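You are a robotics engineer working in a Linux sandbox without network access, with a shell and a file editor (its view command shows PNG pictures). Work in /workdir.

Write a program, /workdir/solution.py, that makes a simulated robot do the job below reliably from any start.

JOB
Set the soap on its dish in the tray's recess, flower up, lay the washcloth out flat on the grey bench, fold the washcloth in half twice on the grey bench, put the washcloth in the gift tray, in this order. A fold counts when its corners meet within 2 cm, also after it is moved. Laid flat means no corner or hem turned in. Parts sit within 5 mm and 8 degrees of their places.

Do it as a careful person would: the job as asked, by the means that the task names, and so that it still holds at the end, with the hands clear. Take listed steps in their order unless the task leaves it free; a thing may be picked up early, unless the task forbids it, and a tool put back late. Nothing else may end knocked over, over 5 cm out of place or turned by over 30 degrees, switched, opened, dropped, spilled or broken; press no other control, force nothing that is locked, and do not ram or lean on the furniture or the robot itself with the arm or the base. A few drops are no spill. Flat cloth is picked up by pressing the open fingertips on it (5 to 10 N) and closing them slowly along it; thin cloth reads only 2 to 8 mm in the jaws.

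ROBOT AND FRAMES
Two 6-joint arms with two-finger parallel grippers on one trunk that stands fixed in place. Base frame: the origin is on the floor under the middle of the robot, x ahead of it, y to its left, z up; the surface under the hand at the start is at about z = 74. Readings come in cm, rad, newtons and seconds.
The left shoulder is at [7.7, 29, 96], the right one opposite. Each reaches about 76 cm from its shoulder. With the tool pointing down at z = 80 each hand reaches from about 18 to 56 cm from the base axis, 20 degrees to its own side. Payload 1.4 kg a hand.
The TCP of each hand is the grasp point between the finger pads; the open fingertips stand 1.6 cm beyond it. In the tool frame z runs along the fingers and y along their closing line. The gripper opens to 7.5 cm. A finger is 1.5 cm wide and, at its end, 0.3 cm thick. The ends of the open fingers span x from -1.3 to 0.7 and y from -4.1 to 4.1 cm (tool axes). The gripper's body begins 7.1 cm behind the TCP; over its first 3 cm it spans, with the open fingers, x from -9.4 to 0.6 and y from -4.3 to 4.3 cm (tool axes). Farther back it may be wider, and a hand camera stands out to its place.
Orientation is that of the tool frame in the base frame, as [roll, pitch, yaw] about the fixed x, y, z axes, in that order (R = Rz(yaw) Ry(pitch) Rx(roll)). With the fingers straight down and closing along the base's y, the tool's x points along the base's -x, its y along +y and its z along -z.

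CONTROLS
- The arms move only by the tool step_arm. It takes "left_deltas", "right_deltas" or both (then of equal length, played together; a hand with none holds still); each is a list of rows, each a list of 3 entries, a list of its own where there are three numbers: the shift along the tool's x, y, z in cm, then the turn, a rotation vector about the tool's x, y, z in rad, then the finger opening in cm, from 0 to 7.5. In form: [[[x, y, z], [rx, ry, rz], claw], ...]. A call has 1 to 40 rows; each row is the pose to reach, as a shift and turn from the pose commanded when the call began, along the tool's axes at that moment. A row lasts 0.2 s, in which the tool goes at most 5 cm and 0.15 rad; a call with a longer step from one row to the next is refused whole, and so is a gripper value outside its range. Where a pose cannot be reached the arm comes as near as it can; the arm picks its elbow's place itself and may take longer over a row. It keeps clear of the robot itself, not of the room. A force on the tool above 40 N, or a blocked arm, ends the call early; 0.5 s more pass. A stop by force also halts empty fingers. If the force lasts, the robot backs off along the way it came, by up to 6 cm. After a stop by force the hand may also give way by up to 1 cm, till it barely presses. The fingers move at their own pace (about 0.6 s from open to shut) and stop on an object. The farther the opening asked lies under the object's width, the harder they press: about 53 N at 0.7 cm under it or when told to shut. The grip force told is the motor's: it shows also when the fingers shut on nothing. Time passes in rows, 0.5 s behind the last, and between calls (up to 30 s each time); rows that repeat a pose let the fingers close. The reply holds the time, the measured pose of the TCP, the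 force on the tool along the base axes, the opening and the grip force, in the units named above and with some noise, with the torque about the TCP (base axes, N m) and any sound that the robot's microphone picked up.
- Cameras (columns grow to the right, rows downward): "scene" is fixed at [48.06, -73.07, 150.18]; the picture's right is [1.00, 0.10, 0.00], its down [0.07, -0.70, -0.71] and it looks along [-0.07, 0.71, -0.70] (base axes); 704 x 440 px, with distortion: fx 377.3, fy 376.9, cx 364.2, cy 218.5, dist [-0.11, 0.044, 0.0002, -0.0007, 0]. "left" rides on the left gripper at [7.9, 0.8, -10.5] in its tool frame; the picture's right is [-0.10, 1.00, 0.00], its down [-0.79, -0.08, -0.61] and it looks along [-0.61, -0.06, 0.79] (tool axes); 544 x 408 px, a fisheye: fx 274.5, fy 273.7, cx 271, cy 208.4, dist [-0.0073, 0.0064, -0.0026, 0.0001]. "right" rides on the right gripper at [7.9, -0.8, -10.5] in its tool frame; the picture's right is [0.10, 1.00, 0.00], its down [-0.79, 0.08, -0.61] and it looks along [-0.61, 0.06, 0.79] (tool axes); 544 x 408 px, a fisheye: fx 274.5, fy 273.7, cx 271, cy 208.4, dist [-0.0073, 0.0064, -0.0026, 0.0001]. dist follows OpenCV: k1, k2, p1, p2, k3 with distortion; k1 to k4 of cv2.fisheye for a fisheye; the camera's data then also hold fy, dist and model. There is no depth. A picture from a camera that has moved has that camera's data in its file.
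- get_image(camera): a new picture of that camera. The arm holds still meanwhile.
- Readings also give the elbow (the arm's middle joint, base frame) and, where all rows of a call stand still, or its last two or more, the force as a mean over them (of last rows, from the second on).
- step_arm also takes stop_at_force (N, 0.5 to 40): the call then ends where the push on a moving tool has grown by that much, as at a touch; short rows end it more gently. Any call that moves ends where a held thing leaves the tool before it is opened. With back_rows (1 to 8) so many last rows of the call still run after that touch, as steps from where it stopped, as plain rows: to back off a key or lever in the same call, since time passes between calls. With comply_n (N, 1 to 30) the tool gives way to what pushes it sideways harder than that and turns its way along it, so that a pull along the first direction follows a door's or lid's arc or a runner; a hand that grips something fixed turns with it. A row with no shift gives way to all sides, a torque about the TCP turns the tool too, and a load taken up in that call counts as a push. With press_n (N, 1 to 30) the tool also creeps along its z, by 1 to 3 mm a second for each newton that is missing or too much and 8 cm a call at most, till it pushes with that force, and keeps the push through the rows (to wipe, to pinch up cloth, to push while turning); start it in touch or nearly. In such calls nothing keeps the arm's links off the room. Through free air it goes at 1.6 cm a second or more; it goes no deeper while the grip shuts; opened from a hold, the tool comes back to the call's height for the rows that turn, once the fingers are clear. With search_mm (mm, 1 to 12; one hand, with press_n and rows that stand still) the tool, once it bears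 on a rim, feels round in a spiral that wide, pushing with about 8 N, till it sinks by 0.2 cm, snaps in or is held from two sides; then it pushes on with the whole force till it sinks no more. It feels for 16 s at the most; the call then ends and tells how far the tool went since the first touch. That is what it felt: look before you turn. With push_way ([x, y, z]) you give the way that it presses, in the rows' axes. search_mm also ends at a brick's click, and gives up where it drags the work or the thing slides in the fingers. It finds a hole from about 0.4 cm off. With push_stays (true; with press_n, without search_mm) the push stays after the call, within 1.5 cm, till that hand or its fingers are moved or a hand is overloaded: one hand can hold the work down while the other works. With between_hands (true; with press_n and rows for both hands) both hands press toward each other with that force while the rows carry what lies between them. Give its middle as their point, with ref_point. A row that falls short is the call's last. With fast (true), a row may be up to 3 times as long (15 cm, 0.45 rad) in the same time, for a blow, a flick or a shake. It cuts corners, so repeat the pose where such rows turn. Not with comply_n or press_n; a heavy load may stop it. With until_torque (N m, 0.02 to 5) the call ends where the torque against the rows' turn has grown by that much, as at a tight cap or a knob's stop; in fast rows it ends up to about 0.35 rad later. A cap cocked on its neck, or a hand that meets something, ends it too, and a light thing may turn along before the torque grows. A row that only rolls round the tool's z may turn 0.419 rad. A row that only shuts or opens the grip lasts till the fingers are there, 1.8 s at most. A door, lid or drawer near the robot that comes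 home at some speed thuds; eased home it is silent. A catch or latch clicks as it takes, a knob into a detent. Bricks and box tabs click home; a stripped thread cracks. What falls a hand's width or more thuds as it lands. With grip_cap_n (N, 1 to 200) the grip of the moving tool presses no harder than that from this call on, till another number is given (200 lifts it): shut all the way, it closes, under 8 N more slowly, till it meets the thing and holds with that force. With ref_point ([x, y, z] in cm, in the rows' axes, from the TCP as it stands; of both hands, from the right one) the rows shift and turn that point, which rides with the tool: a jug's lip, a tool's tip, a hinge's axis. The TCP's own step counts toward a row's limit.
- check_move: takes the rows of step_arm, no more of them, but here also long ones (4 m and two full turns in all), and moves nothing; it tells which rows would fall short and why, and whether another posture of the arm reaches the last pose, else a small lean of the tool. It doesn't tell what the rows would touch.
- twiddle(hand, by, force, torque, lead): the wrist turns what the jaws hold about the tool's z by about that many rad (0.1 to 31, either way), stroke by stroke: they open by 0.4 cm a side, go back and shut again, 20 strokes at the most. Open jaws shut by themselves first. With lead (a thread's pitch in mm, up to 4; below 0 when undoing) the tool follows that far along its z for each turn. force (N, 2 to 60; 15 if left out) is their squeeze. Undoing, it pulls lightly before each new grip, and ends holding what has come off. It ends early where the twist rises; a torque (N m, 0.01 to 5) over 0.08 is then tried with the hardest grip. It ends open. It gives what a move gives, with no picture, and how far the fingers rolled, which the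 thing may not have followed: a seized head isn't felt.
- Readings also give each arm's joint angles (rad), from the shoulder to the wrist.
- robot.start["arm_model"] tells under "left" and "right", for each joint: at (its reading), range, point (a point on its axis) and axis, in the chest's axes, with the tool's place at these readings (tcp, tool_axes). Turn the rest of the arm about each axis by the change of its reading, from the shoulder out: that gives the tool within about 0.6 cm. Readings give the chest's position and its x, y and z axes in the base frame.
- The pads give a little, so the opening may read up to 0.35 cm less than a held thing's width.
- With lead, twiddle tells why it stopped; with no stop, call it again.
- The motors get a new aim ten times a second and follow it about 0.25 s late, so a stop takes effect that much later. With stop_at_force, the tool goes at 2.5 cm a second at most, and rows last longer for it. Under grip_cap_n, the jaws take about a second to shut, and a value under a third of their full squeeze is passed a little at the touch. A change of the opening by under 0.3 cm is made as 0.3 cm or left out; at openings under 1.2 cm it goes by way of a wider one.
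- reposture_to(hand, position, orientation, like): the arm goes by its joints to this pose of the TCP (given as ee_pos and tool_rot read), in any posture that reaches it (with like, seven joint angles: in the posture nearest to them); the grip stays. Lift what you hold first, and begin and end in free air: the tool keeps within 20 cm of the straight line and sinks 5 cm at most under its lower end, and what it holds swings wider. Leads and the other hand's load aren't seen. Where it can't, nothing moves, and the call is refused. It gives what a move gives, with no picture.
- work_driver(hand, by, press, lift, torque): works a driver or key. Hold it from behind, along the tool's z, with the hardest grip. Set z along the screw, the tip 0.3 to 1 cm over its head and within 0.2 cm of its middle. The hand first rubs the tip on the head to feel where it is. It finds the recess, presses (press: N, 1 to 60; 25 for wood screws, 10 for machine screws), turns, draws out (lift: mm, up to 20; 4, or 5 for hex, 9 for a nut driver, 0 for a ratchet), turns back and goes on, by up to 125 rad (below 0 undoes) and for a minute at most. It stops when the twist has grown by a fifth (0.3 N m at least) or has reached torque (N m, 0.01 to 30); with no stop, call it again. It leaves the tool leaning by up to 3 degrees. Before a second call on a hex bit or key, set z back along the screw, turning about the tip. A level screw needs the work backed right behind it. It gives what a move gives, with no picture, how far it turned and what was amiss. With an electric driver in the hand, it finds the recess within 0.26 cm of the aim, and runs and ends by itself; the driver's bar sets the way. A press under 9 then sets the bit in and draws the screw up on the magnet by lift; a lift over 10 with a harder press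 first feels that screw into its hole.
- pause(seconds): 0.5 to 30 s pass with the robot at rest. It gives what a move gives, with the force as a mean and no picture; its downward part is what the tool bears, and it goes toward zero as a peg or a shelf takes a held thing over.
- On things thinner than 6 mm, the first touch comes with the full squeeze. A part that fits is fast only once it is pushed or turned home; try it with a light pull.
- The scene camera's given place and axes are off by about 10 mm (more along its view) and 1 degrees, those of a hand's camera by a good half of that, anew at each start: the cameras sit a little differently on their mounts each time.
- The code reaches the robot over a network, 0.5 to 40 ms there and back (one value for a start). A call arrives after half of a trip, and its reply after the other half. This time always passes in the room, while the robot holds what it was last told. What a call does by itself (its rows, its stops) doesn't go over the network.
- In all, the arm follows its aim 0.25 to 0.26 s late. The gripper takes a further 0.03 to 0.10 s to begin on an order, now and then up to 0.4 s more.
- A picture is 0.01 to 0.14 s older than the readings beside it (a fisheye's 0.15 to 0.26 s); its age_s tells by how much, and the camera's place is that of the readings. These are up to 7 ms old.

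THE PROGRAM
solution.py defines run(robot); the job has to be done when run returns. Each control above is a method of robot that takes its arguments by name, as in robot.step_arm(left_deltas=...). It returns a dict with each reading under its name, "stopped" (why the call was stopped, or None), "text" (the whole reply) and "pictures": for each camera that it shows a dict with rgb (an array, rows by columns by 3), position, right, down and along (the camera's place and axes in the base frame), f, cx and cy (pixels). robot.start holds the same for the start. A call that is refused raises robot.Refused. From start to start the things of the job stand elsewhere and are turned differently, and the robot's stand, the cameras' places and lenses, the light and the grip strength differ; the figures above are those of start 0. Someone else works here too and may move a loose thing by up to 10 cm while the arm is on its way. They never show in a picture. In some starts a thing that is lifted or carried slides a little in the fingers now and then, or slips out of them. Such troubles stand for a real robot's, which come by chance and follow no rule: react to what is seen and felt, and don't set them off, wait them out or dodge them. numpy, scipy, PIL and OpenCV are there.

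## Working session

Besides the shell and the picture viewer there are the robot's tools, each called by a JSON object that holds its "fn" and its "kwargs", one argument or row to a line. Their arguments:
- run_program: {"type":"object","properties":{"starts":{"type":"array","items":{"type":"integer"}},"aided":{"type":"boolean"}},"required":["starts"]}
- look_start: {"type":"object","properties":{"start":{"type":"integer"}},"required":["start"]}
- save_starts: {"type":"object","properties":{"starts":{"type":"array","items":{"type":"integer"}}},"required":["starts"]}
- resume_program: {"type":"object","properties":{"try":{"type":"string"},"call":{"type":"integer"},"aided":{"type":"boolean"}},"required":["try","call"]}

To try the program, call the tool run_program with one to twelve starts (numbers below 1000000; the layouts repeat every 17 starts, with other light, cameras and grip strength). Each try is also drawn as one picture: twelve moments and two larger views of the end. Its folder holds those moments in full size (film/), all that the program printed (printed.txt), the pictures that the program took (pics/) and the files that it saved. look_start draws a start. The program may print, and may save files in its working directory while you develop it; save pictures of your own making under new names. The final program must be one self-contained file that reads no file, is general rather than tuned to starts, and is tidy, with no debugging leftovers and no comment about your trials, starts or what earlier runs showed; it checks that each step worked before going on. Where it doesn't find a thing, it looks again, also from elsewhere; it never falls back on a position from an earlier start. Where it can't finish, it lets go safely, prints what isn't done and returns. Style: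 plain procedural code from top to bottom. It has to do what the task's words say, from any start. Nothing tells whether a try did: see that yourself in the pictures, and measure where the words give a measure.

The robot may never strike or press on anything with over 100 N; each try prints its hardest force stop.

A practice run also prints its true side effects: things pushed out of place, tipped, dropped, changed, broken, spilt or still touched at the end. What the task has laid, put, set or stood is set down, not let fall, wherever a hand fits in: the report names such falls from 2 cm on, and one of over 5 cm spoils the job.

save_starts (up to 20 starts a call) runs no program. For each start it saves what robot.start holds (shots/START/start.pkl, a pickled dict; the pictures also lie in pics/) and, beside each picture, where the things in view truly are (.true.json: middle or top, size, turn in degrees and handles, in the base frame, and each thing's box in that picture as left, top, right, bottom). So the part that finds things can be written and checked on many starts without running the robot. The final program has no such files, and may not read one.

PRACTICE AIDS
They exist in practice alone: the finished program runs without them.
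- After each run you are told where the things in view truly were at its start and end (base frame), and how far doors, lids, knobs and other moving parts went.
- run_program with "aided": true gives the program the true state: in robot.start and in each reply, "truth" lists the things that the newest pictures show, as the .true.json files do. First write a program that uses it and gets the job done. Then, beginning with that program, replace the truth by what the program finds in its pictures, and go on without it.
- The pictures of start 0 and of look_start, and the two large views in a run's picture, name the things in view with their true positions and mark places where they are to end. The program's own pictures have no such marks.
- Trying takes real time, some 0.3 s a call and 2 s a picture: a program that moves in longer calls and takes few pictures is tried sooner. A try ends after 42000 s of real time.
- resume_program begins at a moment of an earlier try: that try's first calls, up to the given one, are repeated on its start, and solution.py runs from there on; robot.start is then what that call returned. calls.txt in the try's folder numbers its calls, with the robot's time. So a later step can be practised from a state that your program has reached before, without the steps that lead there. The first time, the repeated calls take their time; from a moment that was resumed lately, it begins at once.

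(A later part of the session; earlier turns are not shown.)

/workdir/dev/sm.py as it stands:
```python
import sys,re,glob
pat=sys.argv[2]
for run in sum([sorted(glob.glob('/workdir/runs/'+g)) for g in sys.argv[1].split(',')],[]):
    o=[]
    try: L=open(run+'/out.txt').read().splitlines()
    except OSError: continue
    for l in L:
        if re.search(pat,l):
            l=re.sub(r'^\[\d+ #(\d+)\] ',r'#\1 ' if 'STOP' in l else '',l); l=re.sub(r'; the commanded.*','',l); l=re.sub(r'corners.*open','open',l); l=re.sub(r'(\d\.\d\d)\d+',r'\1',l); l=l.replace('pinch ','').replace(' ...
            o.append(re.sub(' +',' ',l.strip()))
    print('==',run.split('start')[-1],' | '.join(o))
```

{"fn": "run_program", "kwargs": {
  "starts": [0,2,3,4,5,6,7,8,9,10,11,12],
  "aided": true
}}

```text
start 0: the program ran to its end; ended at 898 s after 541 calls; force stops 0; side effects: none; picture: runs/016_start0/film.png
truly, at the start (base frame, cm): wooden gift tray middle [55.9, -31.4, 75.7], turned 173.0 degrees; soap dish middle [54.0, 34.5, 76.1], turned -3.0 degrees; round soap middle [48.8, 8.3, 75.2], turned -11.0 degrees; washcloth middle [52.7, -4.7, 76.4], its own corners [[55.6, 1.1, 74.3], [46.8, -4.0, 74.3], [49.0, -19.6, 75.3], [58.9, 1.4, 74.3]], 31% lying open; grey bench top [73.5, -3.5, 74.0], turned -90.0 degrees; gift tray top [60.1, -31.9, 74.6], turned 173.0 degrees; dish board middle [53.7, 29.5, 74.4], turned -93.0 degrees
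truly, at the end (base frame, cm): wooden gift tray middle [55.9, -31.4, 75.7], turned 173.0 degrees; soap dish middle [45.8, -30.0, 78.0], turned 173.0 degrees; round soap middle [45.7, -30.1, 79.9], turned -3.0 degrees; washcloth middle [59.7, -31.2, 76.0], its own corners [[64.0, -38.4, 77.6], [63.4, -40.2, 76.9], [65.0, -40.7, 75.1], [65.1, -39.2, 74.9]], 26% lying open; grey bench top [73.5, -3.5, 74.0], turned -90.0 degrees; gift tray top [60.1, -31.9, 74.6], turned 173.0 degrees; dish board middle [53.7, 29.5, 74.4], turned -93.0 degrees

start 2: the program ran to its end; ended at 904 s after 541 calls; force stops 0; side effects: none; picture: runs/016_start2/film.png
truly, at the start (base frame, cm): wooden gift tray middle [38.8, -30.9, 75.7], turned -178.0 degrees; soap dish middle [24.8, 25.7, 75.2], turned 171.0 degrees; round soap middle [33.9, 10.5, 75.2], turned 24.0 degrees; washcloth middle [37.7, -4.8, 76.4], its own corners [[40.6, 1.1, 74.3], [31.8, -4.0, 74.3], [34.0, -20.1, 74.3], [43.7, 1.4, 74.3]], 31% lying open; grey bench top [58.5, -3.5, 74.0], turned -90.0 degrees; gift tray top [43.0, -30.7, 74.6], turned -178.0 degrees; dish board middle [37.6, 27.9, 74.4], turned -90.0 degrees
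truly, at the end (base frame, cm): wooden gift tray middle [38.9, -30.9, 75.7], turned -179.0 degrees; soap dish middle [28.8, -31.0, 78.0], turned -178.0 degrees; round soap middle [28.6, -31.1, 79.9], turned -38.0 degrees; washcloth middle [42.3, -29.7, 76.4], its own corners [[48.3, -36.2, 77.1], [48.8, -36.5, 74.9], [47.3, -37.3, 75.9], [47.5, -37.1, 76.5]], 24% lying open; grey bench top [58.5, -3.5, 74.0], turned -90.0 degrees; gift tray top [43.1, -30.8, 74.6], turned -179.0 degrees; dish board middle [37.6, 27.9, 74.4], turned -90.0 degrees

start 3: the program ran to its end; ended at 570 s after 354 calls; force stops 0; side effects: none; picture: runs/016_start3/film.png
truly, at the start (base frame, cm): wooden gift tray middle [47.1, -32.5, 75.7], turned 165.0 degrees; soap dish middle [45.6, 32.5, 76.1], turned -3.0 degrees; round soap middle [30.7, 21.0, 75.2], turned -85.0 degrees; washcloth middle [42.7, -4.7, 76.4], its own corners [[45.6, 1.1, 74.3], [36.8, -4.0, 74.3], [39.1, -19.0, 75.8], [48.8, 1.6, 74.3]], 31% lying open; grey bench top [63.5, -3.5, 74.0], turned -90.0 degrees; gift tray top [51.2, -33.6, 74.6], turned 165.0 degrees; dish board middle [45.3, 27.5, 74.4], turned -93.0 degrees
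truly, at the end (base frame, cm): wooden gift tray middle [47.1, -32.5, 75.7], turned 165.0 degrees; soap dish middle [37.3, -29.7, 78.0], turned -15.0 degrees; round soap middle [37.3, -29.8, 79.9], turned -67.0 degrees; washcloth middle [40.6, 4.5, 75.8], its own corners [[31.7, -0.9, 75.8], [32.7, 13.0, 74.3], [38.9, 13.1, 74.3], [38.7, 14.1, 78.8]], 30% lying open; grey bench top [63.5, -3.5, 74.0], turned -90.0 degrees; gift tray top [51.2, -33.6, 74.6], turned 165.0 degrees; dish board middle [45.3, 27.5, 74.4], turned -93.0 degrees

start 4: the program ran to its end; ended at 570 s after 368 calls; force stops 0; side effects: none; picture: runs/016_start4/film.png
truly, at the start (base frame, cm): wooden gift tray middle [47.8, -22.1, 75.7], turned 168.0 degrees; soap dish middle [34.8, 17.0, 75.2], turned 14.0 degrees; round soap middle [57.7, 13.0, 75.2], turned -32.0 degrees; washcloth middle [47.7, 5.2, 76.4], its own corners [[50.6, 11.1, 74.3], [41.8, 6.0, 74.3], [44.1, -10.1, 74.3], [53.6, 11.4, 74.3]], 31% lying open; grey bench top [68.5, 6.5, 74.0], turned -90.0 degrees; gift tray top [51.9, -23.0, 74.6], turned 168.0 degrees; dish board middle [49.6, 40.5, 74.4], turned -87.0 degrees
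truly, at the end (base frame, cm): wooden gift tray middle [47.8, -22.1, 75.7], turned 168.0 degrees; soap dish middle [37.8, -19.7, 78.0], turned 168.0 degrees; round soap middle [37.7, -19.8, 79.9], turned -39.0 degrees; washcloth middle [51.5, -22.1, 75.8], its own corners [[53.4, -30.1, 76.8], [52.3, -31.6, 75.4], [54.4, -31.5, 75.0], [57.7, -30.9, 74.9]], 30% lying open; grey bench top [68.5, 6.5, 74.0], turned -90.0 degrees; gift tray top [51.9, -23.0, 74.6], turned 168.0 degrees; dish board middle [49.6, 40.5, 74.4], turned -87.0 degrees

start 5: the program ran to its end; ended at 551 s after 358 calls; force stops 0; side effects: none; picture: runs/016_start5/film.png
truly, at the start (base frame, cm): wooden gift tray middle [47.5, -31.5, 75.7], turned 180.0 degrees; soap dish middle [33.9, 2.8, 75.2], turned -65.0 degrees; round soap middle [45.5, 14.5, 75.2], turned 127.0 degrees; washcloth middle [47.6, 0.2, 76.5], its own corners [[50.6, 6.0, 74.3], [41.8, 1.0, 74.3], [44.0, -15.2, 74.3], [53.5, 6.4, 74.3]], 31% lying open; grey bench top [68.5, 1.5, 74.0], turned -90.0 degrees; gift tray top [51.7, -31.5, 74.6], turned 180.0 degrees; dish board middle [43.2, 34.8, 74.4], turned -84.0 degrees
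truly, at the end (base frame, cm): wooden gift tray middle [47.5, -31.4, 75.7], turned 180.0 degrees; soap dish middle [37.3, -31.2, 78.0], turned 0.0 degrees; round soap middle [37.3, -31.2, 79.9], turned 124.0 degrees; washcloth middle [50.7, -30.3, 76.0], its own corners [[56.4, -36.8, 78.6], [56.4, -38.1, 76.6], [57.3, -36.5, 75.8], [59.1, -35.9, 75.0]], 28% lying open; grey bench top [68.5, 1.5, 74.0], turned -90.0 degrees; gift tray top [51.7, -31.4, 74.6], turned 180.0 degrees; dish board middle [43.2, 34.8, 74.4], turned -84.0 degrees

start 6: the program ran to its end; ended at 911 s after 582 calls; force stops 0; side effects: none; picture: runs/016_start6/film.png
truly, at the start (base frame, cm): wooden gift tray middle [57.9, -40.1, 75.7], turned -172.0 degrees; soap dish middle [40.2, 8.6, 75.2], turned -4.0 degrees; round soap middle [40.2, -2.3, 75.2], turned -119.0 degrees; washcloth middle [52.6, -14.8, 76.5], its own corners [[55.6, -9.0, 74.3], [46.8, -14.0, 74.3], [49.0, -30.2, 74.3], [58.5, -8.6, 74.3]], 31% lying open; grey bench top [73.5, -13.5, 74.0], turned -90.0 degrees; gift tray top [62.1, -39.6, 74.6], turned -172.0 degrees; dish board middle [55.6, 19.5, 74.4], turned -114.0 degrees
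truly, at the end (base frame, cm): wooden gift tray middle [57.9, -40.2, 75.7], turned -172.0 degrees; soap dish middle [47.9, -41.7, 78.0], turned -173.0 degrees; round soap middle [47.8, -41.4, 79.9], turned -125.0 degrees; washcloth middle [61.4, -41.2, 76.3], its own corners [[69.8, -46.6, 75.6], [68.1, -46.3, 77.4], [68.3, -44.7, 77.6], [67.7, -48.7, 77.1]], 24% lying open; grey bench top [73.5, -13.5, 74.0], turned -90.0 degrees; gift tray top [62.1, -39.6, 74.6], turned -172.0 degrees; dish board middle [55.6, 19.5, 74.4], turned -114.0 degrees

start 7: the program ran to its end; ended at 711 s after 400 calls; force stops 0; side effects: none; picture: runs/016_start7/film.png
truly, at the start (base frame, cm): wooden gift tray middle [42.2, -22.2, 75.7], turned 174.0 degrees; soap dish middle [26.8, 30.0, 75.2], turned 0.0 degrees; round soap middle [47.6, 16.7, 75.2], turned -77.0 degrees; washcloth middle [37.6, 5.2, 76.5], its own corners [[40.6, 11.1, 74.3], [31.8, 6.0, 74.3], [34.0, -10.2, 74.3], [43.5, 11.4, 74.3]], 31% lying open; grey bench top [58.5, 6.5, 74.0], turned -90.0 degrees; gift tray top [46.4, -22.6, 74.6], turned 174.0 degrees; dish board middle [40.7, 37.0, 74.4], turned -77.0 degrees
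truly, at the end (base frame, cm): wooden gift tray middle [42.2, -22.2, 75.7], turned 174.0 degrees; soap dish middle [32.1, -21.0, 78.0], turned -6.0 degrees; round soap middle [32.0, -21.1, 79.9], turned -76.0 degrees; washcloth middle [33.8, 9.8, 76.0], its own corners [[40.9, 24.6, 75.0], [30.9, 15.5, 76.2], [36.4, 4.1, 74.3], [25.1, 3.1, 74.3]], 28% lying open; grey bench top [58.5, 6.5, 74.0], turned -90.0 degrees; gift tray top [46.4, -22.6, 74.6], turned 174.0 degrees; dish board middle [40.7, 37.0, 74.4], turned -77.0 degrees

start 8: the program ran to its end; ended at 632 s after 396 calls; force stops 0; side effects: none; picture: runs/016_start8/film.png
truly, at the start (base frame, cm): wooden gift tray middle [53.7, -40.6, 75.7], turned -158.0 degrees; soap dish middle [63.4, -11.6, 75.2], turned -41.0 degrees; round soap middle [36.4, 17.1, 75.2], turned 96.0 degrees; washcloth middle [47.6, -14.8, 76.5], its own corners [[50.6, -9.0, 74.3], [41.8, -14.0, 74.3], [44.0, -30.2, 74.3], [53.5, -8.6, 74.3]], 31% lying open; grey bench top [68.5, -13.5, 74.0], turned -90.0 degrees; gift tray top [57.6, -39.1, 74.6], turned -158.0 degrees; dish board middle [50.9, 17.8, 74.4], turned -72.0 degrees
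truly, at the end (base frame, cm): wooden gift tray middle [53.8, -40.9, 75.7], turned -158.0 degrees; soap dish middle [44.5, -44.8, 78.0], turned -158.0 degrees; round soap middle [44.5, -44.7, 79.9], turned 78.0 degrees; washcloth middle [56.6, -38.4, 75.8], its own corners [[64.7, -42.2, 76.9], [64.3, -44.0, 75.7], [65.5, -44.3, 74.9], [65.2, -41.9, 74.9]], 28% lying open; grey bench top [68.5, -13.5, 74.0], turned -90.0 degrees; gift tray top [57.7, -39.3, 74.6], turned -158.0 degrees; dish board middle [50.9, 17.8, 74.4], turned -72.0 degrees

start 9: the program ran to its end; ended at 700 s after 426 calls; force stops 0; side effects: none; picture: runs/016_start9/film.png
truly, at the start (base frame, cm): wooden gift tray middle [42.6, -36.1, 75.7], turned 179.0 degrees; soap dish middle [43.1, 32.7, 76.1], turned 10.0 degrees; round soap middle [27.8, 26.9, 75.2], turned 105.0 degrees; washcloth middle [42.6, -4.8, 76.5], its own corners [[45.6, 1.1, 74.3], [36.8, -4.0, 74.3], [39.0, -20.2, 74.3], [48.5, 1.4, 74.3]], 31% lying open; grey bench top [63.5, -3.5, 74.0], turned -90.0 degrees; gift tray top [46.8, -36.1, 74.6], turned 179.0 degrees; dish board middle [44.0, 27.7, 74.4], turned -80.0 degrees
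truly, at the end (base frame, cm): wooden gift tray middle [42.6, -36.2, 75.7], turned 179.0 degrees; soap dish middle [32.5, -36.0, 78.0], turned 179.0 degrees; round soap middle [32.5, -36.0, 79.9], turned 98.0 degrees; washcloth middle [39.0, -2.2, 75.4], its own corners [[50.5, -1.9, 74.3], [34.8, 13.0, 74.3], [25.2, -2.8, 74.5], [36.3, -8.2, 74.5]], 42% lying open; grey bench top [63.5, -3.5, 74.0], turned -90.0 degrees; gift tray top [46.8, -36.3, 74.6], turned 179.0 degrees; dish board middle [44.0, 27.7, 74.4], turned -80.0 degrees

start 10: the program ran to its end; ended at 731 s after 403 calls; force stops 2, the hardest at 49 N; side effects: none; picture: runs/016_start10/film.png
truly, at the start (base frame, cm): wooden gift tray middle [42.6, -30.0, 75.7], turned 178.0 degrees; soap dish middle [46.1, 39.8, 76.1], turned -8.0 degrees; round soap middle [29.7, 14.3, 75.2], turned -60.0 degrees; washcloth middle [42.6, 0.2, 76.5], its own corners [[45.6, 6.1, 74.3], [36.8, 1.0, 74.3], [39.0, -15.2, 74.3], [48.5, 6.4, 74.3]], 31% lying open; grey bench top [63.5, 1.5, 74.0], turned -90.0 degrees; gift tray top [46.8, -30.2, 74.6], turned 178.0 degrees; dish board middle [45.4, 34.9, 74.4], turned -98.0 degrees
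truly, at the end (base frame, cm): wooden gift tray middle [42.6, -30.0, 75.7], turned 178.0 degrees; soap dish middle [32.5, -29.5, 78.0], turned -3.0 degrees; round soap middle [32.3, -29.5, 79.9], turned -72.0 degrees; washcloth middle [39.7, 7.4, 76.5], its own corners [[50.8, 6.4, 74.3], [34.3, -2.4, 74.3], [33.2, 6.6, 78.5], [40.1, 11.9, 79.6]], 27% lying open; grey bench top [63.5, 1.5, 74.0], turned -90.0 degrees; gift tray top [46.8, -30.2, 74.6], turned 178.0 degrees; dish board middle [45.4, 34.9, 74.4], turned -98.0 degrees

start 11: the program ran to its end; ended at 255 s after 199 calls; force stops 10, the hardest at 58 N; side effects: none; picture: runs/016_start11/film.png
truly, at the start (base frame, cm): wooden gift tray middle [47.2, -40.0, 75.7], turned -173.0 degrees; soap dish middle [44.2, 22.0, 76.1], turned -21.0 degrees; round soap middle [58.6, 6.1, 75.2], turned -20.0 degrees; washcloth middle [42.7, -14.8, 76.4], its own corners [[45.6, -8.9, 74.3], [36.8, -14.0, 74.3], [39.0, -30.1, 74.3], [48.7, -8.6, 74.3]], 31% lying open; grey bench top [63.5, -13.5, 74.0], turned -90.0 degrees; gift tray top [51.4, -39.5, 74.6], turned -173.0 degrees; dish board middle [42.4, 17.3, 74.4], turned -111.0 degrees
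truly, at the end (base frame, cm): wooden gift tray middle [46.3, -39.9, 75.7], turned -171.0 degrees; soap dish middle [36.3, -41.3, 78.0], turned -171.0 degrees; round soap middle [34.6, -28.2, 75.2], turned -129.0 degrees; washcloth middle [42.7, -14.8, 76.4], its own corners [[45.6, -8.9, 74.3], [36.8, -14.0, 74.3], [38.8, -30.1, 74.3], [48.7, -8.6, 74.3]], 31% lying open; grey bench top [63.5, -13.5, 74.0], turned -90.0 degrees; gift tray top [50.4, -39.2, 74.6], turned -171.0 degrees; dish board middle [42.4, 17.3, 74.4], turned -111.0 degrees

start 12: the program ran to its end; ended at 763 s after 432 calls; force stops 0; side effects: none; picture: runs/016_start12/film.png
truly, at the start (base frame, cm): wooden gift tray middle [52.8, -29.3, 75.7], turned 175.0 degrees; soap dish middle [41.0, 24.6, 75.2], turned 29.0 degrees; round soap middle [55.2, -9.3, 75.2], turned -111.0 degrees; washcloth middle [52.5, 0.2, 76.4], its own corners [[55.6, 6.0, 74.3], [46.8, 1.0, 74.3], [48.8, -15.3, 74.3], [61.9, 6.5, 74.4]], 32% lying open; grey bench top [73.5, 1.5, 74.0], turned -90.0 degrees; gift tray top [57.0, -29.7, 74.6], turned 175.0 degrees; dish board middle [55.6, 36.2, 74.4], turned -78.0 degrees
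truly, at the end (base frame, cm): wooden gift tray middle [52.8, -29.3, 75.7], turned 175.0 degrees; soap dish middle [42.6, -28.4, 78.0], turned 176.0 degrees; round soap middle [42.5, -28.4, 79.9], turned -110.0 degrees; washcloth middle [46.9, 4.7, 75.8], its own corners [[52.3, 3.4, 74.3], [46.2, -2.8, 74.3], [43.6, 21.3, 75.3], [38.8, 3.5, 77.7]], 32% lying open; grey bench top [73.5, 1.5, 74.0], turned -90.0 degrees; gift tray top [57.0, -29.7, 74.6], turned 175.0 degrees; dish board middle [55.6, 36.2, 74.4], turned -78.0 degrees
```

```bash
cd /workdir; python3 dev/sm.py '016*' 'trails|next corner|starting over|stopped|STOPPED|ODD|Error|laid out|folded|FOLDED|False' | cut -c1-1500
```

```text
== 0 #96 STOPPED set_into_tray row 7 (right hand): the held thing left the tool | the cloth trails 34.5 cm | the next corner makes 95 degrees, 24.0 cm from the held one | ODD lay_flat>take_neighbouring_corner>take_edge left hand out of reach, approached as far as the arm can: row 4 (row 4: the arm would meet the other arm; short by 3.1 cm and 0.05 rad) / the left forearm leant on something, up to 8 N | ODD take_neighbouring_corner>take_edge>scoop left hand out of reach, approached as far as the arm can: row 1 (row 1: the arm would meet the other arm; short by 1.0 cm and 0.0 rad) / the left forearm leant on something, up to 12 N | . scoop left False 6.96 | ODD lay_flat>take_neighbouring_corner>take_edge left hand out of reach, approached as far as the arm can: row 1 (row 1: the arm would meet the other arm; short by 1.0 cm and 0.0 rad) / the left forearm leant on something, up to 6 N | ODD lay_flat>take_neighbouring_corner>take_edge left hand out of reach, approached as far as the arm can: row 2 (row 2: the arm would meet the other arm; short by 1.4 cm and 0.01 rad) / the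 left forearm leant on something, up to 6 N | ODD take_neighbouring_corner>take_edge>scoop left hand out of reach, approached as far as the arm can: row 1 (row 1: the arm would meet the other arm; short by 1.7 cm and 0.01 rad) | . scoop left False 7.27 | ODD lay_flat>take_neighbouring_corner>take_edge left hand out of reach, approached as far as the arm can: row 1 (row 1: the arm would meet the other arm; shor
== 10 #101 STOPPED lay_flat>trail_out row 12 (right hand): the force on the tool passed its limit at 42 N () | starting over with the washcloth: the washcloth slipped from the fingers | #103 STOPPED row 4 (right hand): the force on the tool passed its limit at 49 N () | the cloth trails 27.5 cm | the cloth trails 27.7 cm | the cloth trails 19.9 cm | the cloth trails 10.0 cm | starting over with the washcloth: the washcloth would not hang from a corner | #265 STOPPED trail_out>take_a_corner>row 12 (right hand): the held thing left the tool | the cloth trails 15.2 cm | the cloth trails 3.1 cm | the cloth trails 10.7 cm | the cloth trails 9.5 cm | starting over with the washcloth: the washcloth would not hang from a corner
== 11 #83 STOPPED set_into_tray row 13 (right hand): the held thing left the tool | #94 STOPPED pick_up row 3 (right hand): the force on the tool passed its limit at 58 N () | . pick_up right False 7.51 | #105 STOPPED pick_up row 3 (right hand): the force on the tool passed its limit at 49 N () | . pick_up right False 7.47 | #116 STOPPED pick_up row 3 (right hand): the force on the tool passed its limit at 48 N () | . pick_up right False 7.51 | #129 STOPPED pick_up row 3 (right hand): the force on the tool passed its limit at 57 N () | . pick_up right False 7.47 | #140 STOPPED pick_up row 3 (right hand): the force on the tool passed its limit at 51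 N () | . pick_up right False 7.51 | #151 STOPPED pick_up row 3 (right hand): the force on the tool passed its limit at 58 N () | . pick_up right False 7.47 | #162 STOPPED pick_up row 3 (right hand): the force on the tool passed its limit at 49 N () | . pick_up right False 7.47 | #173 STOPPED pick_up row 3 (right hand): the force on the tool passed its limit at 57 N () | . pick_up right False 7.51 | #184 STOPPED pick_up row 3 (right hand): the force on the tool passed its limit at 56 N () | . pick_up right False 7.47 | #195 STOPPED pick_up row 3 (right hand): the force on the tool passed its limit at 57 N () | . pick_up right False 7.44 | stopped: the soap would not sit in its place | not done: soap on the dish; washcloth laid flat, folded twice and in the tray
== 12 the cloth trails 30.6 cm | the cloth trails 30.7 cm | the cloth trails 23.5 cm | the cloth trails 22.1 cm | starting over with the washcloth: the washcloth would not hang from a corner | the cloth trails 25.0 cm | the cloth trails 26.1 cm | the cloth trails 29.7 cm | the cloth trails 25.5 cm | starting over with the washcloth: the washcloth would not hang from a corner
== 2 the cloth trails 35.1 cm | the next corner makes 93 degrees, 24.3 cm from the held one | laid out with sides [29.5 27.8 28.1 30.2], straying 1.2 cm, blunt by 0.7 cm | laid out with sides [30. 29.2 30.2 26.3], straying 3.1 cm, blunt by 0.5 cm | laid out with sides [29.2 29.7 29.5 30.2], straying 0.8 cm, blunt by 0.4 cm | folded once with sides [14.8 30. 14.8 31.3], straying 0.9 cm, blunt by 1.4 cm | starting over with the washcloth: the first fold is not true | #230 STOPPED trail_out>take_a_corner>row 2 (right hand): the held thing left the tool | . right False 0.0 | the cloth trails 23.4 cm | . scoop right False 0.0 | the cloth trails 17.2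 cm | the cloth trails 36.2 cm | the next corner makes 128 degrees, 30.2 cm from the held one | laid out with sides [14.2 29.4 28.6 19. ], straying 4.2 cm, blunt by 0.8 cm | starting over with the washcloth: the washcloth did not come to lie flat | the cloth trails 36.7 cm | the next corner makes 98 degrees, 24.9 cm from the held one | laid out with sides [29.6 29.3 29.7 30.1], straying 0.7 cm, blunt by 0.5 cm | laid out with sides [29.1 29. 29.3 30.2], straying 0.7 cm, blunt by 0.6 cm | folded once with sides [14.9 30.2 15. 30.3], straying 0.5 cm, blunt by 0.5 cm | folded twice with sides [16.4 15. 15.2 15.4], straying 0.7 cm, blunt by 1.0 cm | FOLDED [[-1.0, -0.4, 0.6], [-0.9, -0.2, 1.1], [-0.2, 1.4, 1.9]] spread 2.0
== 3 the cloth trails 33.6 cm | the next corner makes 94 degrees, 23.2 cm from the held one | ODD lay_flat>take_neighbouring_corner>take_edge left hand out of reach, approached as far as the arm can: row 4 (row 4: the arm would meet the other arm; short by 3.8 cm and 0.07 rad) | ODD take_neighbouring_corner>take_edge>scoop left hand out of reach, approached as far as the arm can: row 1 (row 1: the arm would meet the other arm; short by 1.7 cm and 0.01 rad) | . scoop left False 7.0 | ODD lay_flat>take_neighbouring_corner>take_edge left hand out of reach, approached as far as the arm can: row 1 (row 1: the arm would meet the other arm; short by 0.9 cm and 0.0 rad) | ODD lay_flat>take_neighbouring_corner>take_edge left hand out of reach, approached as far as the arm can: row 1 (row 1: the arm would meet the other arm; short by 1.7 cm and 0.0 rad) | ODD lay_flat>take_neighbouring_corner>take_edge left hand out of reach, approached as far as the arm can: row 1 (row 1: the arm would meet the other arm; short by 1.9 cm and 0.03 rad) | ODD take_neighbouring_corner>take_edge>scoop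 left hand out of reach, approached as far as the arm can: row 1 (row 1: the arm would meet the other arm; short by 2.1 cm and 0.01 rad) | . scoop left False 7.0 | ODD lay_flat>take_neighbouring_corner>take_edge left hand out of reach, approached as far as the arm can: row 1 (row 1: the arm would meet the other arm; short by 0.8 cm and 0.0 rad) | ODD lay_flat>take_neighbouring_corner>take_edge left hand out o
== 4 the cloth trails 33.3 cm | the next corner makes 95 degrees, 24.8 cm from the held one | laid out with sides [29.8 28. 28.5 30.2], straying 0.6 cm, blunt by 0.8 cm | laid out with sides [29.6 29.7 29.3 30.1], straying 0.5 cm, blunt by 0.5 cm | folded once with sides [15.3 30.2 14.9 30.6], straying 0.4 cm, blunt by 0.6 cm | folded twice with sides [16.2 14.5 14.3 16.5], straying 0.5 cm, blunt by 0.8 cm | FOLDED [[-0.2, -0.6, 0.6], [-1.3, -2.6, 0.9], [-1.1, -1.1, 2.1]] spread 2.9 | TRANSPORT 0 False 3.5 4.5 roll 0 pitch 2.0 gap 0.82 before [[-0.2, -0.6, 0.6], [-1.3, -2.6, 0.9], [-1.1, -1.1, 2.1]] after [[0.5, 0.7, 1.3], [-0.9, -1.3, 0.6], [-0.5, 0.1, 3.0]] spread 2.4 | TRANSPORT 1 False 6.0 5.5 press 0 pitch 16.0 gap 1.13 before [[0.5, 0.7, 1.3], [-0.9, -1.3, 0.6], [-0.5, 0.1, 3.0]] after [[-0.9, -0.4, 1.3], [-2.3, -2.5, 0.3], [-2.4, -1.6, 2.4]] spread 3.4 | TRANSPORT 2 False 6.0 5.5 roll 0 pitch 0.0 gap 1.25 before [[-0.8, -0.7, 0.7], [-2.7, -2.7, 0.0], [-2.6, -1.7, 1.8]] after [[-2.6, -2.0, 0.1], [-4.7, -3.1, 0.0], [-4.4, -2.1, 1.8]] spread 5.7
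== 5 the cloth trails 35.2 cm | the next corner makes 94 degrees, 25.6 cm from the held one | laid out with sides [29.5 29. 27.4 30.1], straying 0.8 cm, blunt by 0.6 cm | laid out with sides [29.7 29.5 29.5 30.1], straying 0.6 cm, blunt by 0.6 cm | folded once with sides [14.8 30.1 14.7 30.6], straying 0.5 cm, blunt by 0.8 cm | folded twice with sides [16.3 14.7 14.5 16.4], straying 0.5 cm, blunt by 0.8 cm | FOLDED [[-0.4, -0.5, 0.6], [-1.1, -2.1, 1.1], [-1.1, -0.7, 2.3]] spread 2.3 | TRANSPORT 0 False 8.0 4.5 plain 3 pitch 0.0 gap 1.1 before [[-0.4, -0.5, 0.6], [-1.1, -2.1, 1.1], [-1.1, -0.7, 2.3]] after [[-0.4, -1.3, 0.4], [-0.8, -1.8, 0.7], [-0.5, -0.4, 2.0]] spread 2.0 | TRANSPORT 1 False 6.0 5.5 plain 3 pitch 0.0 gap 1.08 before [[-0.4, -1.3, 0.4], [-0.8, -1.8, 0.7], [-0.5, -0.4, 2.0]] after [[-0.1, -1.1, 0.3], [-1.0, -2.1, 0.5], [-0.5, -0.4, 1.5]] spread 2.3 | TRANSPORT 2 False 8.0 4.5 plain 0 pitch 0.0 gap 1.03 before [[-0.1, -1.2, 0.3], [-1.0, -2.2, 0.6], [-0.5, -0.5, 1.5]] after [[-0.0, -1.3, 0.4], [-0.9, -1.5, 0.8], [-0.5, 0.3, 1.7]] spread 1.8 | TRANSPORT 3 False 3.5 4.5 roll 0 pitch 0.0 gap 0.95 before [[-0.0, -1.3, 0.4], [-0.9, -1.5, 0.8], [-0.5, 0.3, 1.7]] after [[-2.3, -3.8, 0.0], [-3.1, -3.8, 0.6], [-2.8, -2.1, 2.3]] spread 4.9
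== 6 the cloth trails 34.2 cm | the next corner makes 95 degrees, 25.7 cm from the held one | laid out with sides [29.6 29. 29.3 30. ], straying 0.5 cm, blunt by 0.6 cm | laid out with sides [29.9 30.3 29.5 29.9], straying 0.4 cm, blunt by 0.6 cm | folded once with sides [15.1 30.2 14.7 30.5], straying 0.7 cm, blunt by 0.9 cm | folded twice with sides [16.2 14.9 15.7 16.2], straying 1.3 cm, blunt by 1.8 cm | FOLDED [[-2.4, -2.4, 1.1], [-0.5, -0.6, 1.2], [-2.6, -1.3, 2.2]] spread 3.4 | TRANSPORT 0 False 6.0 4.5 plain 3 pitch 0.0 gap 0.81 before [[-2.4, -2.4, 1.1], [-0.5, -0.6, 1.2], [-2.6, -1.3, 2.2]] after [[-1.7, -1.8, 1.2], [0.1, -0.6, 0.5], [-1.9, -0.2, 2.1]] spread 2.5 | . scoop right False 0.67 | . scoop right False 0.67 | TRANSPORT 1 False 8.0 3.5 press 0 pitch 0.0 gap 0.81 before [[-1.7, -1.8, 1.2], [0.1, -0.6, 0.5], [-1.9, -0.2, 2.1]] after [[-2.0, -12.4, -0.6], [-0.6, -12.0, -1.2], [-1.7, -11.5, 0.3]] spread 12.6 | the cloth trails 34.1 cm | the next corner makes 92 degrees, 25.7 cm from the held one | laid out with sides [29.7 29.2 26.2 30. ], straying 1.9 cm, blunt by 0.5 cm | laid out with sides [29.6 29.5 28.9 30.2], straying 0.7 cm, blunt by 0.4 cm | folded once with sides [15.2 30. 15.1 30.9], straying 0.8 cm, blunt by 1.1 cm | folded twice with sides [15.6 15.5 14.4 15. ], straying 2.1 cm, blunt by 0.6 cm | FOLDED [[-0.7, -1.0, 0.5], [-2.8, -1.4, 1.3], [-3.4, -0.6, 2.3]] spread 3.5 | . scoop right False 0.67 | . scoop right False 0.67 | TRANSPORT 0 False 3.5 3
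== 7 the cloth trails 31.4 cm | the cloth trails 21.2 cm | the cloth trails 24.6 cm | the cloth trails 21.3 cm | starting over with the washcloth: the washcloth would not hang from a corner | the cloth trails 23.6 cm | the cloth trails 25.8 cm | the cloth trails 25.3 cm | the cloth trails 29.9 cm | starting over with the washcloth: the washcloth would not hang from a corner
== 8 the cloth trails 33.0 cm | the next corner makes 94 degrees, 26.6 cm from the held one | laid out with sides [29.6 27.8 28.6 30.1], straying 0.9 cm, blunt by 1.3 cm | laid out with sides [29.6 29.5 29.3 30.1], straying 0.7 cm, blunt by 0.6 cm | folded once with sides [15.1 30.1 14.8 30.4], straying 0.5 cm, blunt by 0.6 cm | folded twice with sides [16.2 14.9 15.5 16.4], straying 1.4 cm, blunt by 2.0 cm | FOLDED [[-1.7, -2.2, 1.2], [0.1, -0.3, 1.2], [-1.4, -0.5, 2.1]] spread 2.8 | TRANSPORT 0 False 8.0 4.5 press 3 pitch 0.0 gap 0.93 before [[-1.7, -2.2, 1.2], [0.1, -0.3, 1.2], [-1.4, -0.5, 2.1]] after [[-0.9, -1.5, 1.7], [0.5, -0.5, 0.5], [-0.3, 0.2, 2.4]] spread 1.8 | . scoop right False 0.68 | . scoop right False 0.71 | TRANSPORT 1 False 8.0 3.5 press 0 pitch 0.0 gap 0.78 before [[-0.9, -1.5, 1.7], [0.5, -0.5, 0.5], [-0.3, 0.2, 2.4]] after [[-0.8, -0.8, 0.8], [0.9, -0.4, 0.5], [0.4, 0.9, 2.1]] spread 2.1 | TRANSPORT 2 False 6.0 5.5 press 3 pitch 0.0 gap 1.15 before [[-0.8, -0.9, 0.9], [0.9, -0.3, 0.5], [0.3, 0.9, 1.9]] after [[-0.3, -1.1, 0.9], [1.3, -0.5, 0.6], [0.4, 0.6, 2.1]] spread 1.8 | TRANSPORT 3 False 6.0 4.5 roll 3 pitch 0.0 gap 1.12 before [[-0.3, -1.1, 0.9], [1.3, -0.5, 0.6], [0.4, 0.6, 2.1]] after [[-1.0, -1.8, 0.6], [0.5, -1.4, 0.0], [0.0, -0.2, 1.9]] spread 2.1 | TRANSPORT 4 False 8.0 5.5 roll 3 pitch 0.0 gap 0.96 before [[-1.0, -1.8, 0.6], [0.5, -1.4, 0.0], [0.0, -0.2, 1.9]] after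 [[-0.9, -1.8, 0.6], [0.3, -1.7, 0.0], [0.1, -0.4, 1.8]] spread 2.1
== 9 the cloth trails 36.5 cm | the next corner makes 93 degrees, 25.6 cm from the held one | laid out with sides [30.4 29. 30.1 27.1], straying 1.5 cm, blunt by 2.2 cm | laid out with sides [29.4 29.5 29.4 29.9], straying 0.7 cm, blunt by 0.4 cm | folded once with sides [15.1 30.6 14.6 31.3], straying 1.1 cm, blunt by 1.6 cm | starting over with the washcloth: the first fold is not true | #225 STOPPED trail_out>take_a_corner>row 2 (right hand): the held thing left the tool | . right False 0.0 | the cloth trails 32.2 cm | the next corner makes 91 degrees, 25.0 cm from the held one | ODD take_neighbouring_corner>take_edge>scoop left hand out of reach, approached as far as the arm can: row 1 (row 1: the arm would meet the robot's body; short by 0.0 cm and 0.0 rad) | . scoop left False 0.0 | ODD take_neighbouring_corner>take_edge>scoop left hand out of reach, approached as far as the arm can: row 1 (row 1: the arm would meet the robot's body; short by 0.0 cm and 0.0 rad) | starting over with the washcloth: the washcloth slipped from the fingers | the cloth trails 30.6 cm | the cloth trails 26.8 cm | the cloth trails 24.2 cm | the cloth trails 29.8 cm | starting over with the washcloth: the washcloth would not hang from a corner
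```

```bash
cd /workdir && grep -h -E 'FOLDED|TRANSPORT|SMOOTH' runs/016*/out.txt | sed -E 's/^\[[0-9]+ #[0-9]+\] //; s/, / /g; s/TRANSPORT/T/' | cut -c1-200
```

```text
FOLDED [[-0.8 -0.9 1.1] [-2.5 -1.4 1.8] [-2.5 0.6 2.9]] spread 2.9
T 9 True 7.0 4.5 press 3 pitch 22.0 gap 0.95 before [[-0.8 -0.9 1.1] [-2.5 -1.4 1.8] [-2.5 0.6 2.9]] after [[0.1 -1.5 0.2] [-1.6 -1.2 2.0] [-1.2 0.7 2.7]] spread 2.5
FOLDED [[-1.0 -0.4 0.6] [-0.9 -0.2 1.1] [-0.2 1.4 1.9]] spread 2.0
T 9 True 7.0 4.5 press 3 pitch 0.0 gap 0.98 before [[-1.0 -0.4 0.6] [-0.9 -0.2 1.1] [-0.2 1.4 1.9]] after [[-1.5 -0.8 1.0] [-1.3 -0.6 1.6] [-0.5 0.3 2.2]] spread 1.7
FOLDED [[-0.2 -0.6 0.6] [-1.3 -2.6 0.9] [-1.1 -1.1 2.1]] spread 2.9
T 0 False 3.5 4.5 roll 0 pitch 2.0 gap 0.82 before [[-0.2 -0.6 0.6] [-1.3 -2.6 0.9] [-1.1 -1.1 2.1]] after [[0.5 0.7 1.3] [-0.9 -1.3 0.6] [-0.5 0.1 3.0]] spread 2.4
T 1 False 6.0 5.5 press 0 pitch 16.0 gap 1.13 before [[0.5 0.7 1.3] [-0.9 -1.3 0.6] [-0.5 0.1 3.0]] after [[-0.9 -0.4 1.3] [-2.3 -2.5 0.3] [-2.4 -1.6 2.4]] spread 3.4
SMOOTH before [[-0.9 -0.4 1.3] [-2.3 -2.5 0.3] [-2.4 -1.6 2.4]] after [[-0.8 -0.7 0.7] [-2.7 -2.7 0.0] [-2.6 -1.7 1.8]]
T 2 False 6.0 5.5 roll 0 pitch 0.0 gap 1.25 before [[-0.8 -0.7 0.7] [-2.7 -2.7 0.0] [-2.6 -1.7 1.8]] after [[-2.6 -2.0 0.1] [-4.7 -3.1 0.0] [-4.4 -2.1 1.8]] spread 5.7
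T 9 True 7.0 4.5 press 3 pitch 0.0 gap 1.01 before [[-2.6 -2.0 0.1] [-4.7 -3.1 0.0] [-4.4 -2.1 1.8]] after [[-3.1 -1.3 0.1] [-5.1 -1.9 0.5] [-4.4 -0.2 1.9]] spread 5.4
FOLDED [[-0.4 -0.5 0.6] [-1.1 -2.1 1.1] [-1.1 -0.7 2.3]] spread 2.3
T 0 False 8.0 4.5 plain 3 pitch 0.0 gap 1.1 before [[-0.4 -0.5 0.6] [-1.1 -2.1 1.1] [-1.1 -0.7 2.3]] after [[-0.4 -1.3 0.4] [-0.8 -1.8 0.7] [-0.5 -0.4 2.0]] spread 2.0
T 1 False 6.0 5.5 plain 3 pitch 0.0 gap 1.08 before [[-0.4 -1.3 0.4] [-0.8 -1.8 0.7] [-0.5 -0.4 2.0]] after [[-0.1 -1.1 0.3] [-1.0 -2.1 0.5] [-0.5 -0.4 1.5]] spread 2.3
SMOOTH before [[-0.1 -1.1 0.3] [-1.0 -2.1 0.5] [-0.5 -0.4 1.5]] after [[-0.1 -1.2 0.3] [-1.0 -2.2 0.6] [-0.5 -0.5 1.5]]
T 2 False 8.0 4.5 plain 0 pitch 0.0 gap 1.03 before [[-0.1 -1.2 0.3] [-1.0 -2.2 0.6] [-0.5 -0.5 1.5]] after [[-0.0 -1.3 0.4] [-0.9 -1.5 0.8] [-0.5 0.3 1.7]] spread 1.8
T 3 False 3.5 4.5 roll 0 pitch 0.0 gap 0.95 before [[-0.0 -1.3 0.4] [-0.9 -1.5 0.8] [-0.5 0.3 1.7]] after [[-2.3 -3.8 0.0] [-3.1 -3.8 0.6] [-2.8 -2.1 2.3]] spread 4.9
T 9 True 7.0 4.5 press 3 pitch 0.0 gap 1.04 before [[-2.3 -3.8 0.0] [-3.1 -3.8 0.6] [-2.8 -2.1 2.3]] after [[-1.8 -0.6 0.8] [-2.7 -2.2 1.6] [-2.7 -0.9 3.6]] spread 3.5
FOLDED [[-2.4 -2.4 1.1] [-0.5 -0.6 1.2] [-2.6 -1.3 2.2]] spread 3.4
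T 0 False 6.0 4.5 plain 3 pitch 0.0 gap 0.81 before [[-2.4 -2.4 1.1] [-0.5 -0.6 1.2] [-2.6 -1.3 2.2]] after [[-1.7 -1.8 1.2] [0.1 -0.6 0.5] [-1.9 -0.2 2.1]] spread 2.5
T 1 False 8.0 3.5 press 0 pitch 0.0 gap 0.81 before [[-1.7 -1.8 1.2] [0.1 -0.6 0.5] [-1.9 -0.2 2.1]] after [[-2.0 -12.4 -0.6] [-0.6 -12.0 -1.2] [-1.7 -11.5 0.3]] spread 12.6
SMOOTH before [[-2.0 -12.4 -0.6] [-0.6 -12.0 -1.2] [-1.7 -11.5 0.3]] after [[-1.9 -12.5 -0.6] [-0.6 -12.1 -1.2] [-1.6 -11.6 0.3]]
FOLDED [[-0.7 -1.0 0.5] [-2.8 -1.4 1.3] [-3.4 -0.6 2.3]] spread 3.5
T 0 False 3.5 3.5 rollpress 0 pitch 0.0 gap 0.74 before [[-0.7 -1.0 0.5] [-2.8 -1.4 1.3] [-3.4 -0.6 2.3]] after [[0.2 0.4 1.8] [-2.0 -0.9 2.9] [-2.1 -0.0 3.7]] spread 2.5
T 1 False 6.0 4.5 roll 3 pitch 0.0 gap 1.15 before [[0.2 0.4 1.8] [-2.0 -0.9 2.9] [-2.1 -0.0 3.7]] after [[1.7 1.3 0.9] [-0.6 0.9 3.4] [-0.4 2.3 3.5]] spread 2.3
SMOOTH before [[1.7 1.3 0.9] [-0.6 0.9 3.4] [-0.4 2.3 3.5]] after [[2.1 2.0 0.0] [0.2 1.5 2.6] [0.4 2.8 2.4]]
T 9 True 7.0 4.5 press 3 pitch 30.0 gap 1.55 before [[2.1 2.0 0.0] [0.2 1.5 2.6] [0.4 2.8 2.4]] after [[2.4 1.8 -1.4] [0.7 2.2 0.3] [1.1 3.9 0.5]] spread 4.0
FOLDED [[-1.7 -2.2 1.2] [0.1 -0.3 1.2] [-1.4 -0.5 2.1]] spread 2.8
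T 0 False 8.0 4.5 press 3 pitch 0.0 gap 0.93 before [[-1.7 -2.2 1.2] [0.1 -0.3 1.2] [-1.4 -0.5 2.1]] after [[-0.9 -1.5 1.7] [0.5 -0.5 0.5] [-0.3 0.2 2.4]] spread 1.8
T 1 False 8.0 3.5 press 0 pitch 0.0 gap 0.78 before [[-0.9 -1.5 1.7] [0.5 -0.5 0.5] [-0.3 0.2 2.4]] after [[-0.8 -0.8 0.8] [0.9 -0.4 0.5] [0.4 0.9 2.1]] spread 2.1
SMOOTH before [[-0.8 -0.8 0.8] [0.9 -0.4 0.5] [0.4 0.9 2.1]] after [[-0.8 -0.9 0.9] [0.9 -0.3 0.5] [0.3 0.9 1.9]]
T 2 False 6.0 5.5 press 3 pitch 0.0 gap 1.15 before [[-0.8 -0.9 0.9] [0.9 -0.3 0.5] [0.3 0.9 1.9]] after [[-0.3 -1.1 0.9] [1.3 -0.5 0.6] [0.4 0.6 2.1]] spread 1.8
T 3 False 6.0 4.5 roll 3 pitch 0.0 gap 1.12 before [[-0.3 -1.1 0.9] [1.3 -0.5 0.6] [0.4 0.6 2.1]] after [[-1.0 -1.8 0.6] [0.5 -1.4 0.0] [0.0 -0.2 1.9]] spread 2.1
T 4 False 8.0 5.5 roll 3 pitch 0.0 gap 0.96 before [[-1.0 -1.8 0.6] [0.5 -1.4 0.0] [0.0 -0.2 1.9]] after [[-0.9 -1.8 0.6] [0.3 -1.7 0.0] [0.1 -0.4 1.8]] spread 2.1
T 9 True 7.0 4.5 press 3 pitch 26.0 gap 1.02 before [[-0.9 -1.8 0.6] [0.3 -1.7 0.0] [0.1 -0.4 1.8]] after [[-1.6 -1.6 0.8] [-0.6 -2.3 0.0] [-0.6 -0.1 2.0]] spread 2.4
```

```bash
cd /workdir
cat dev/show.py | head -30; python3 dev/show.py '016_start7' 'trail_out' 7 top 270
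```

```text
"""show.py RUNGLOB TAGREGEX [cols] [mode raw|top] [width]"""
import sys,re; sys.path.insert(0,'/workdir/dev')
from off import *
a=sys.argv[1:]+[None]*5; ims=[]; W=int(a[4] or 320)
if os.path.exists('viz/a.png'): os.remove('viz/a.png')
for run in sum([sorted(glob.glob('runs/'+g)) for g in a[0].split(',')],[]):
    V=load(run); t=world['tray']; b=world['board']; c=[(t[0]+b[0])/2-2,(t[1]+b[1])/2+1]
    for k,e in enumerate(V):
        if re.search(a[1],f"{k}:{e['camera']}:{e['tag']}:"):
            im=top(e,c,28,56/W)[0] if (a[3] or 'top')=='top' else cv2.resize(e['picture']['rgb'][:,:,::-1],(W,W*3//4),interpolation=cv2.INTER_AREA)
            cv2.putText(im,f"s{run.split('start')[1]} {k} {e['camera'][0]} {e['tag'][-22:]}",(3,14),0,.45,(0,255,255),1); ims.append(im)
print(len(ims)); sheet(ims,int(a[2] or 5),'viz/a.png')
63
```

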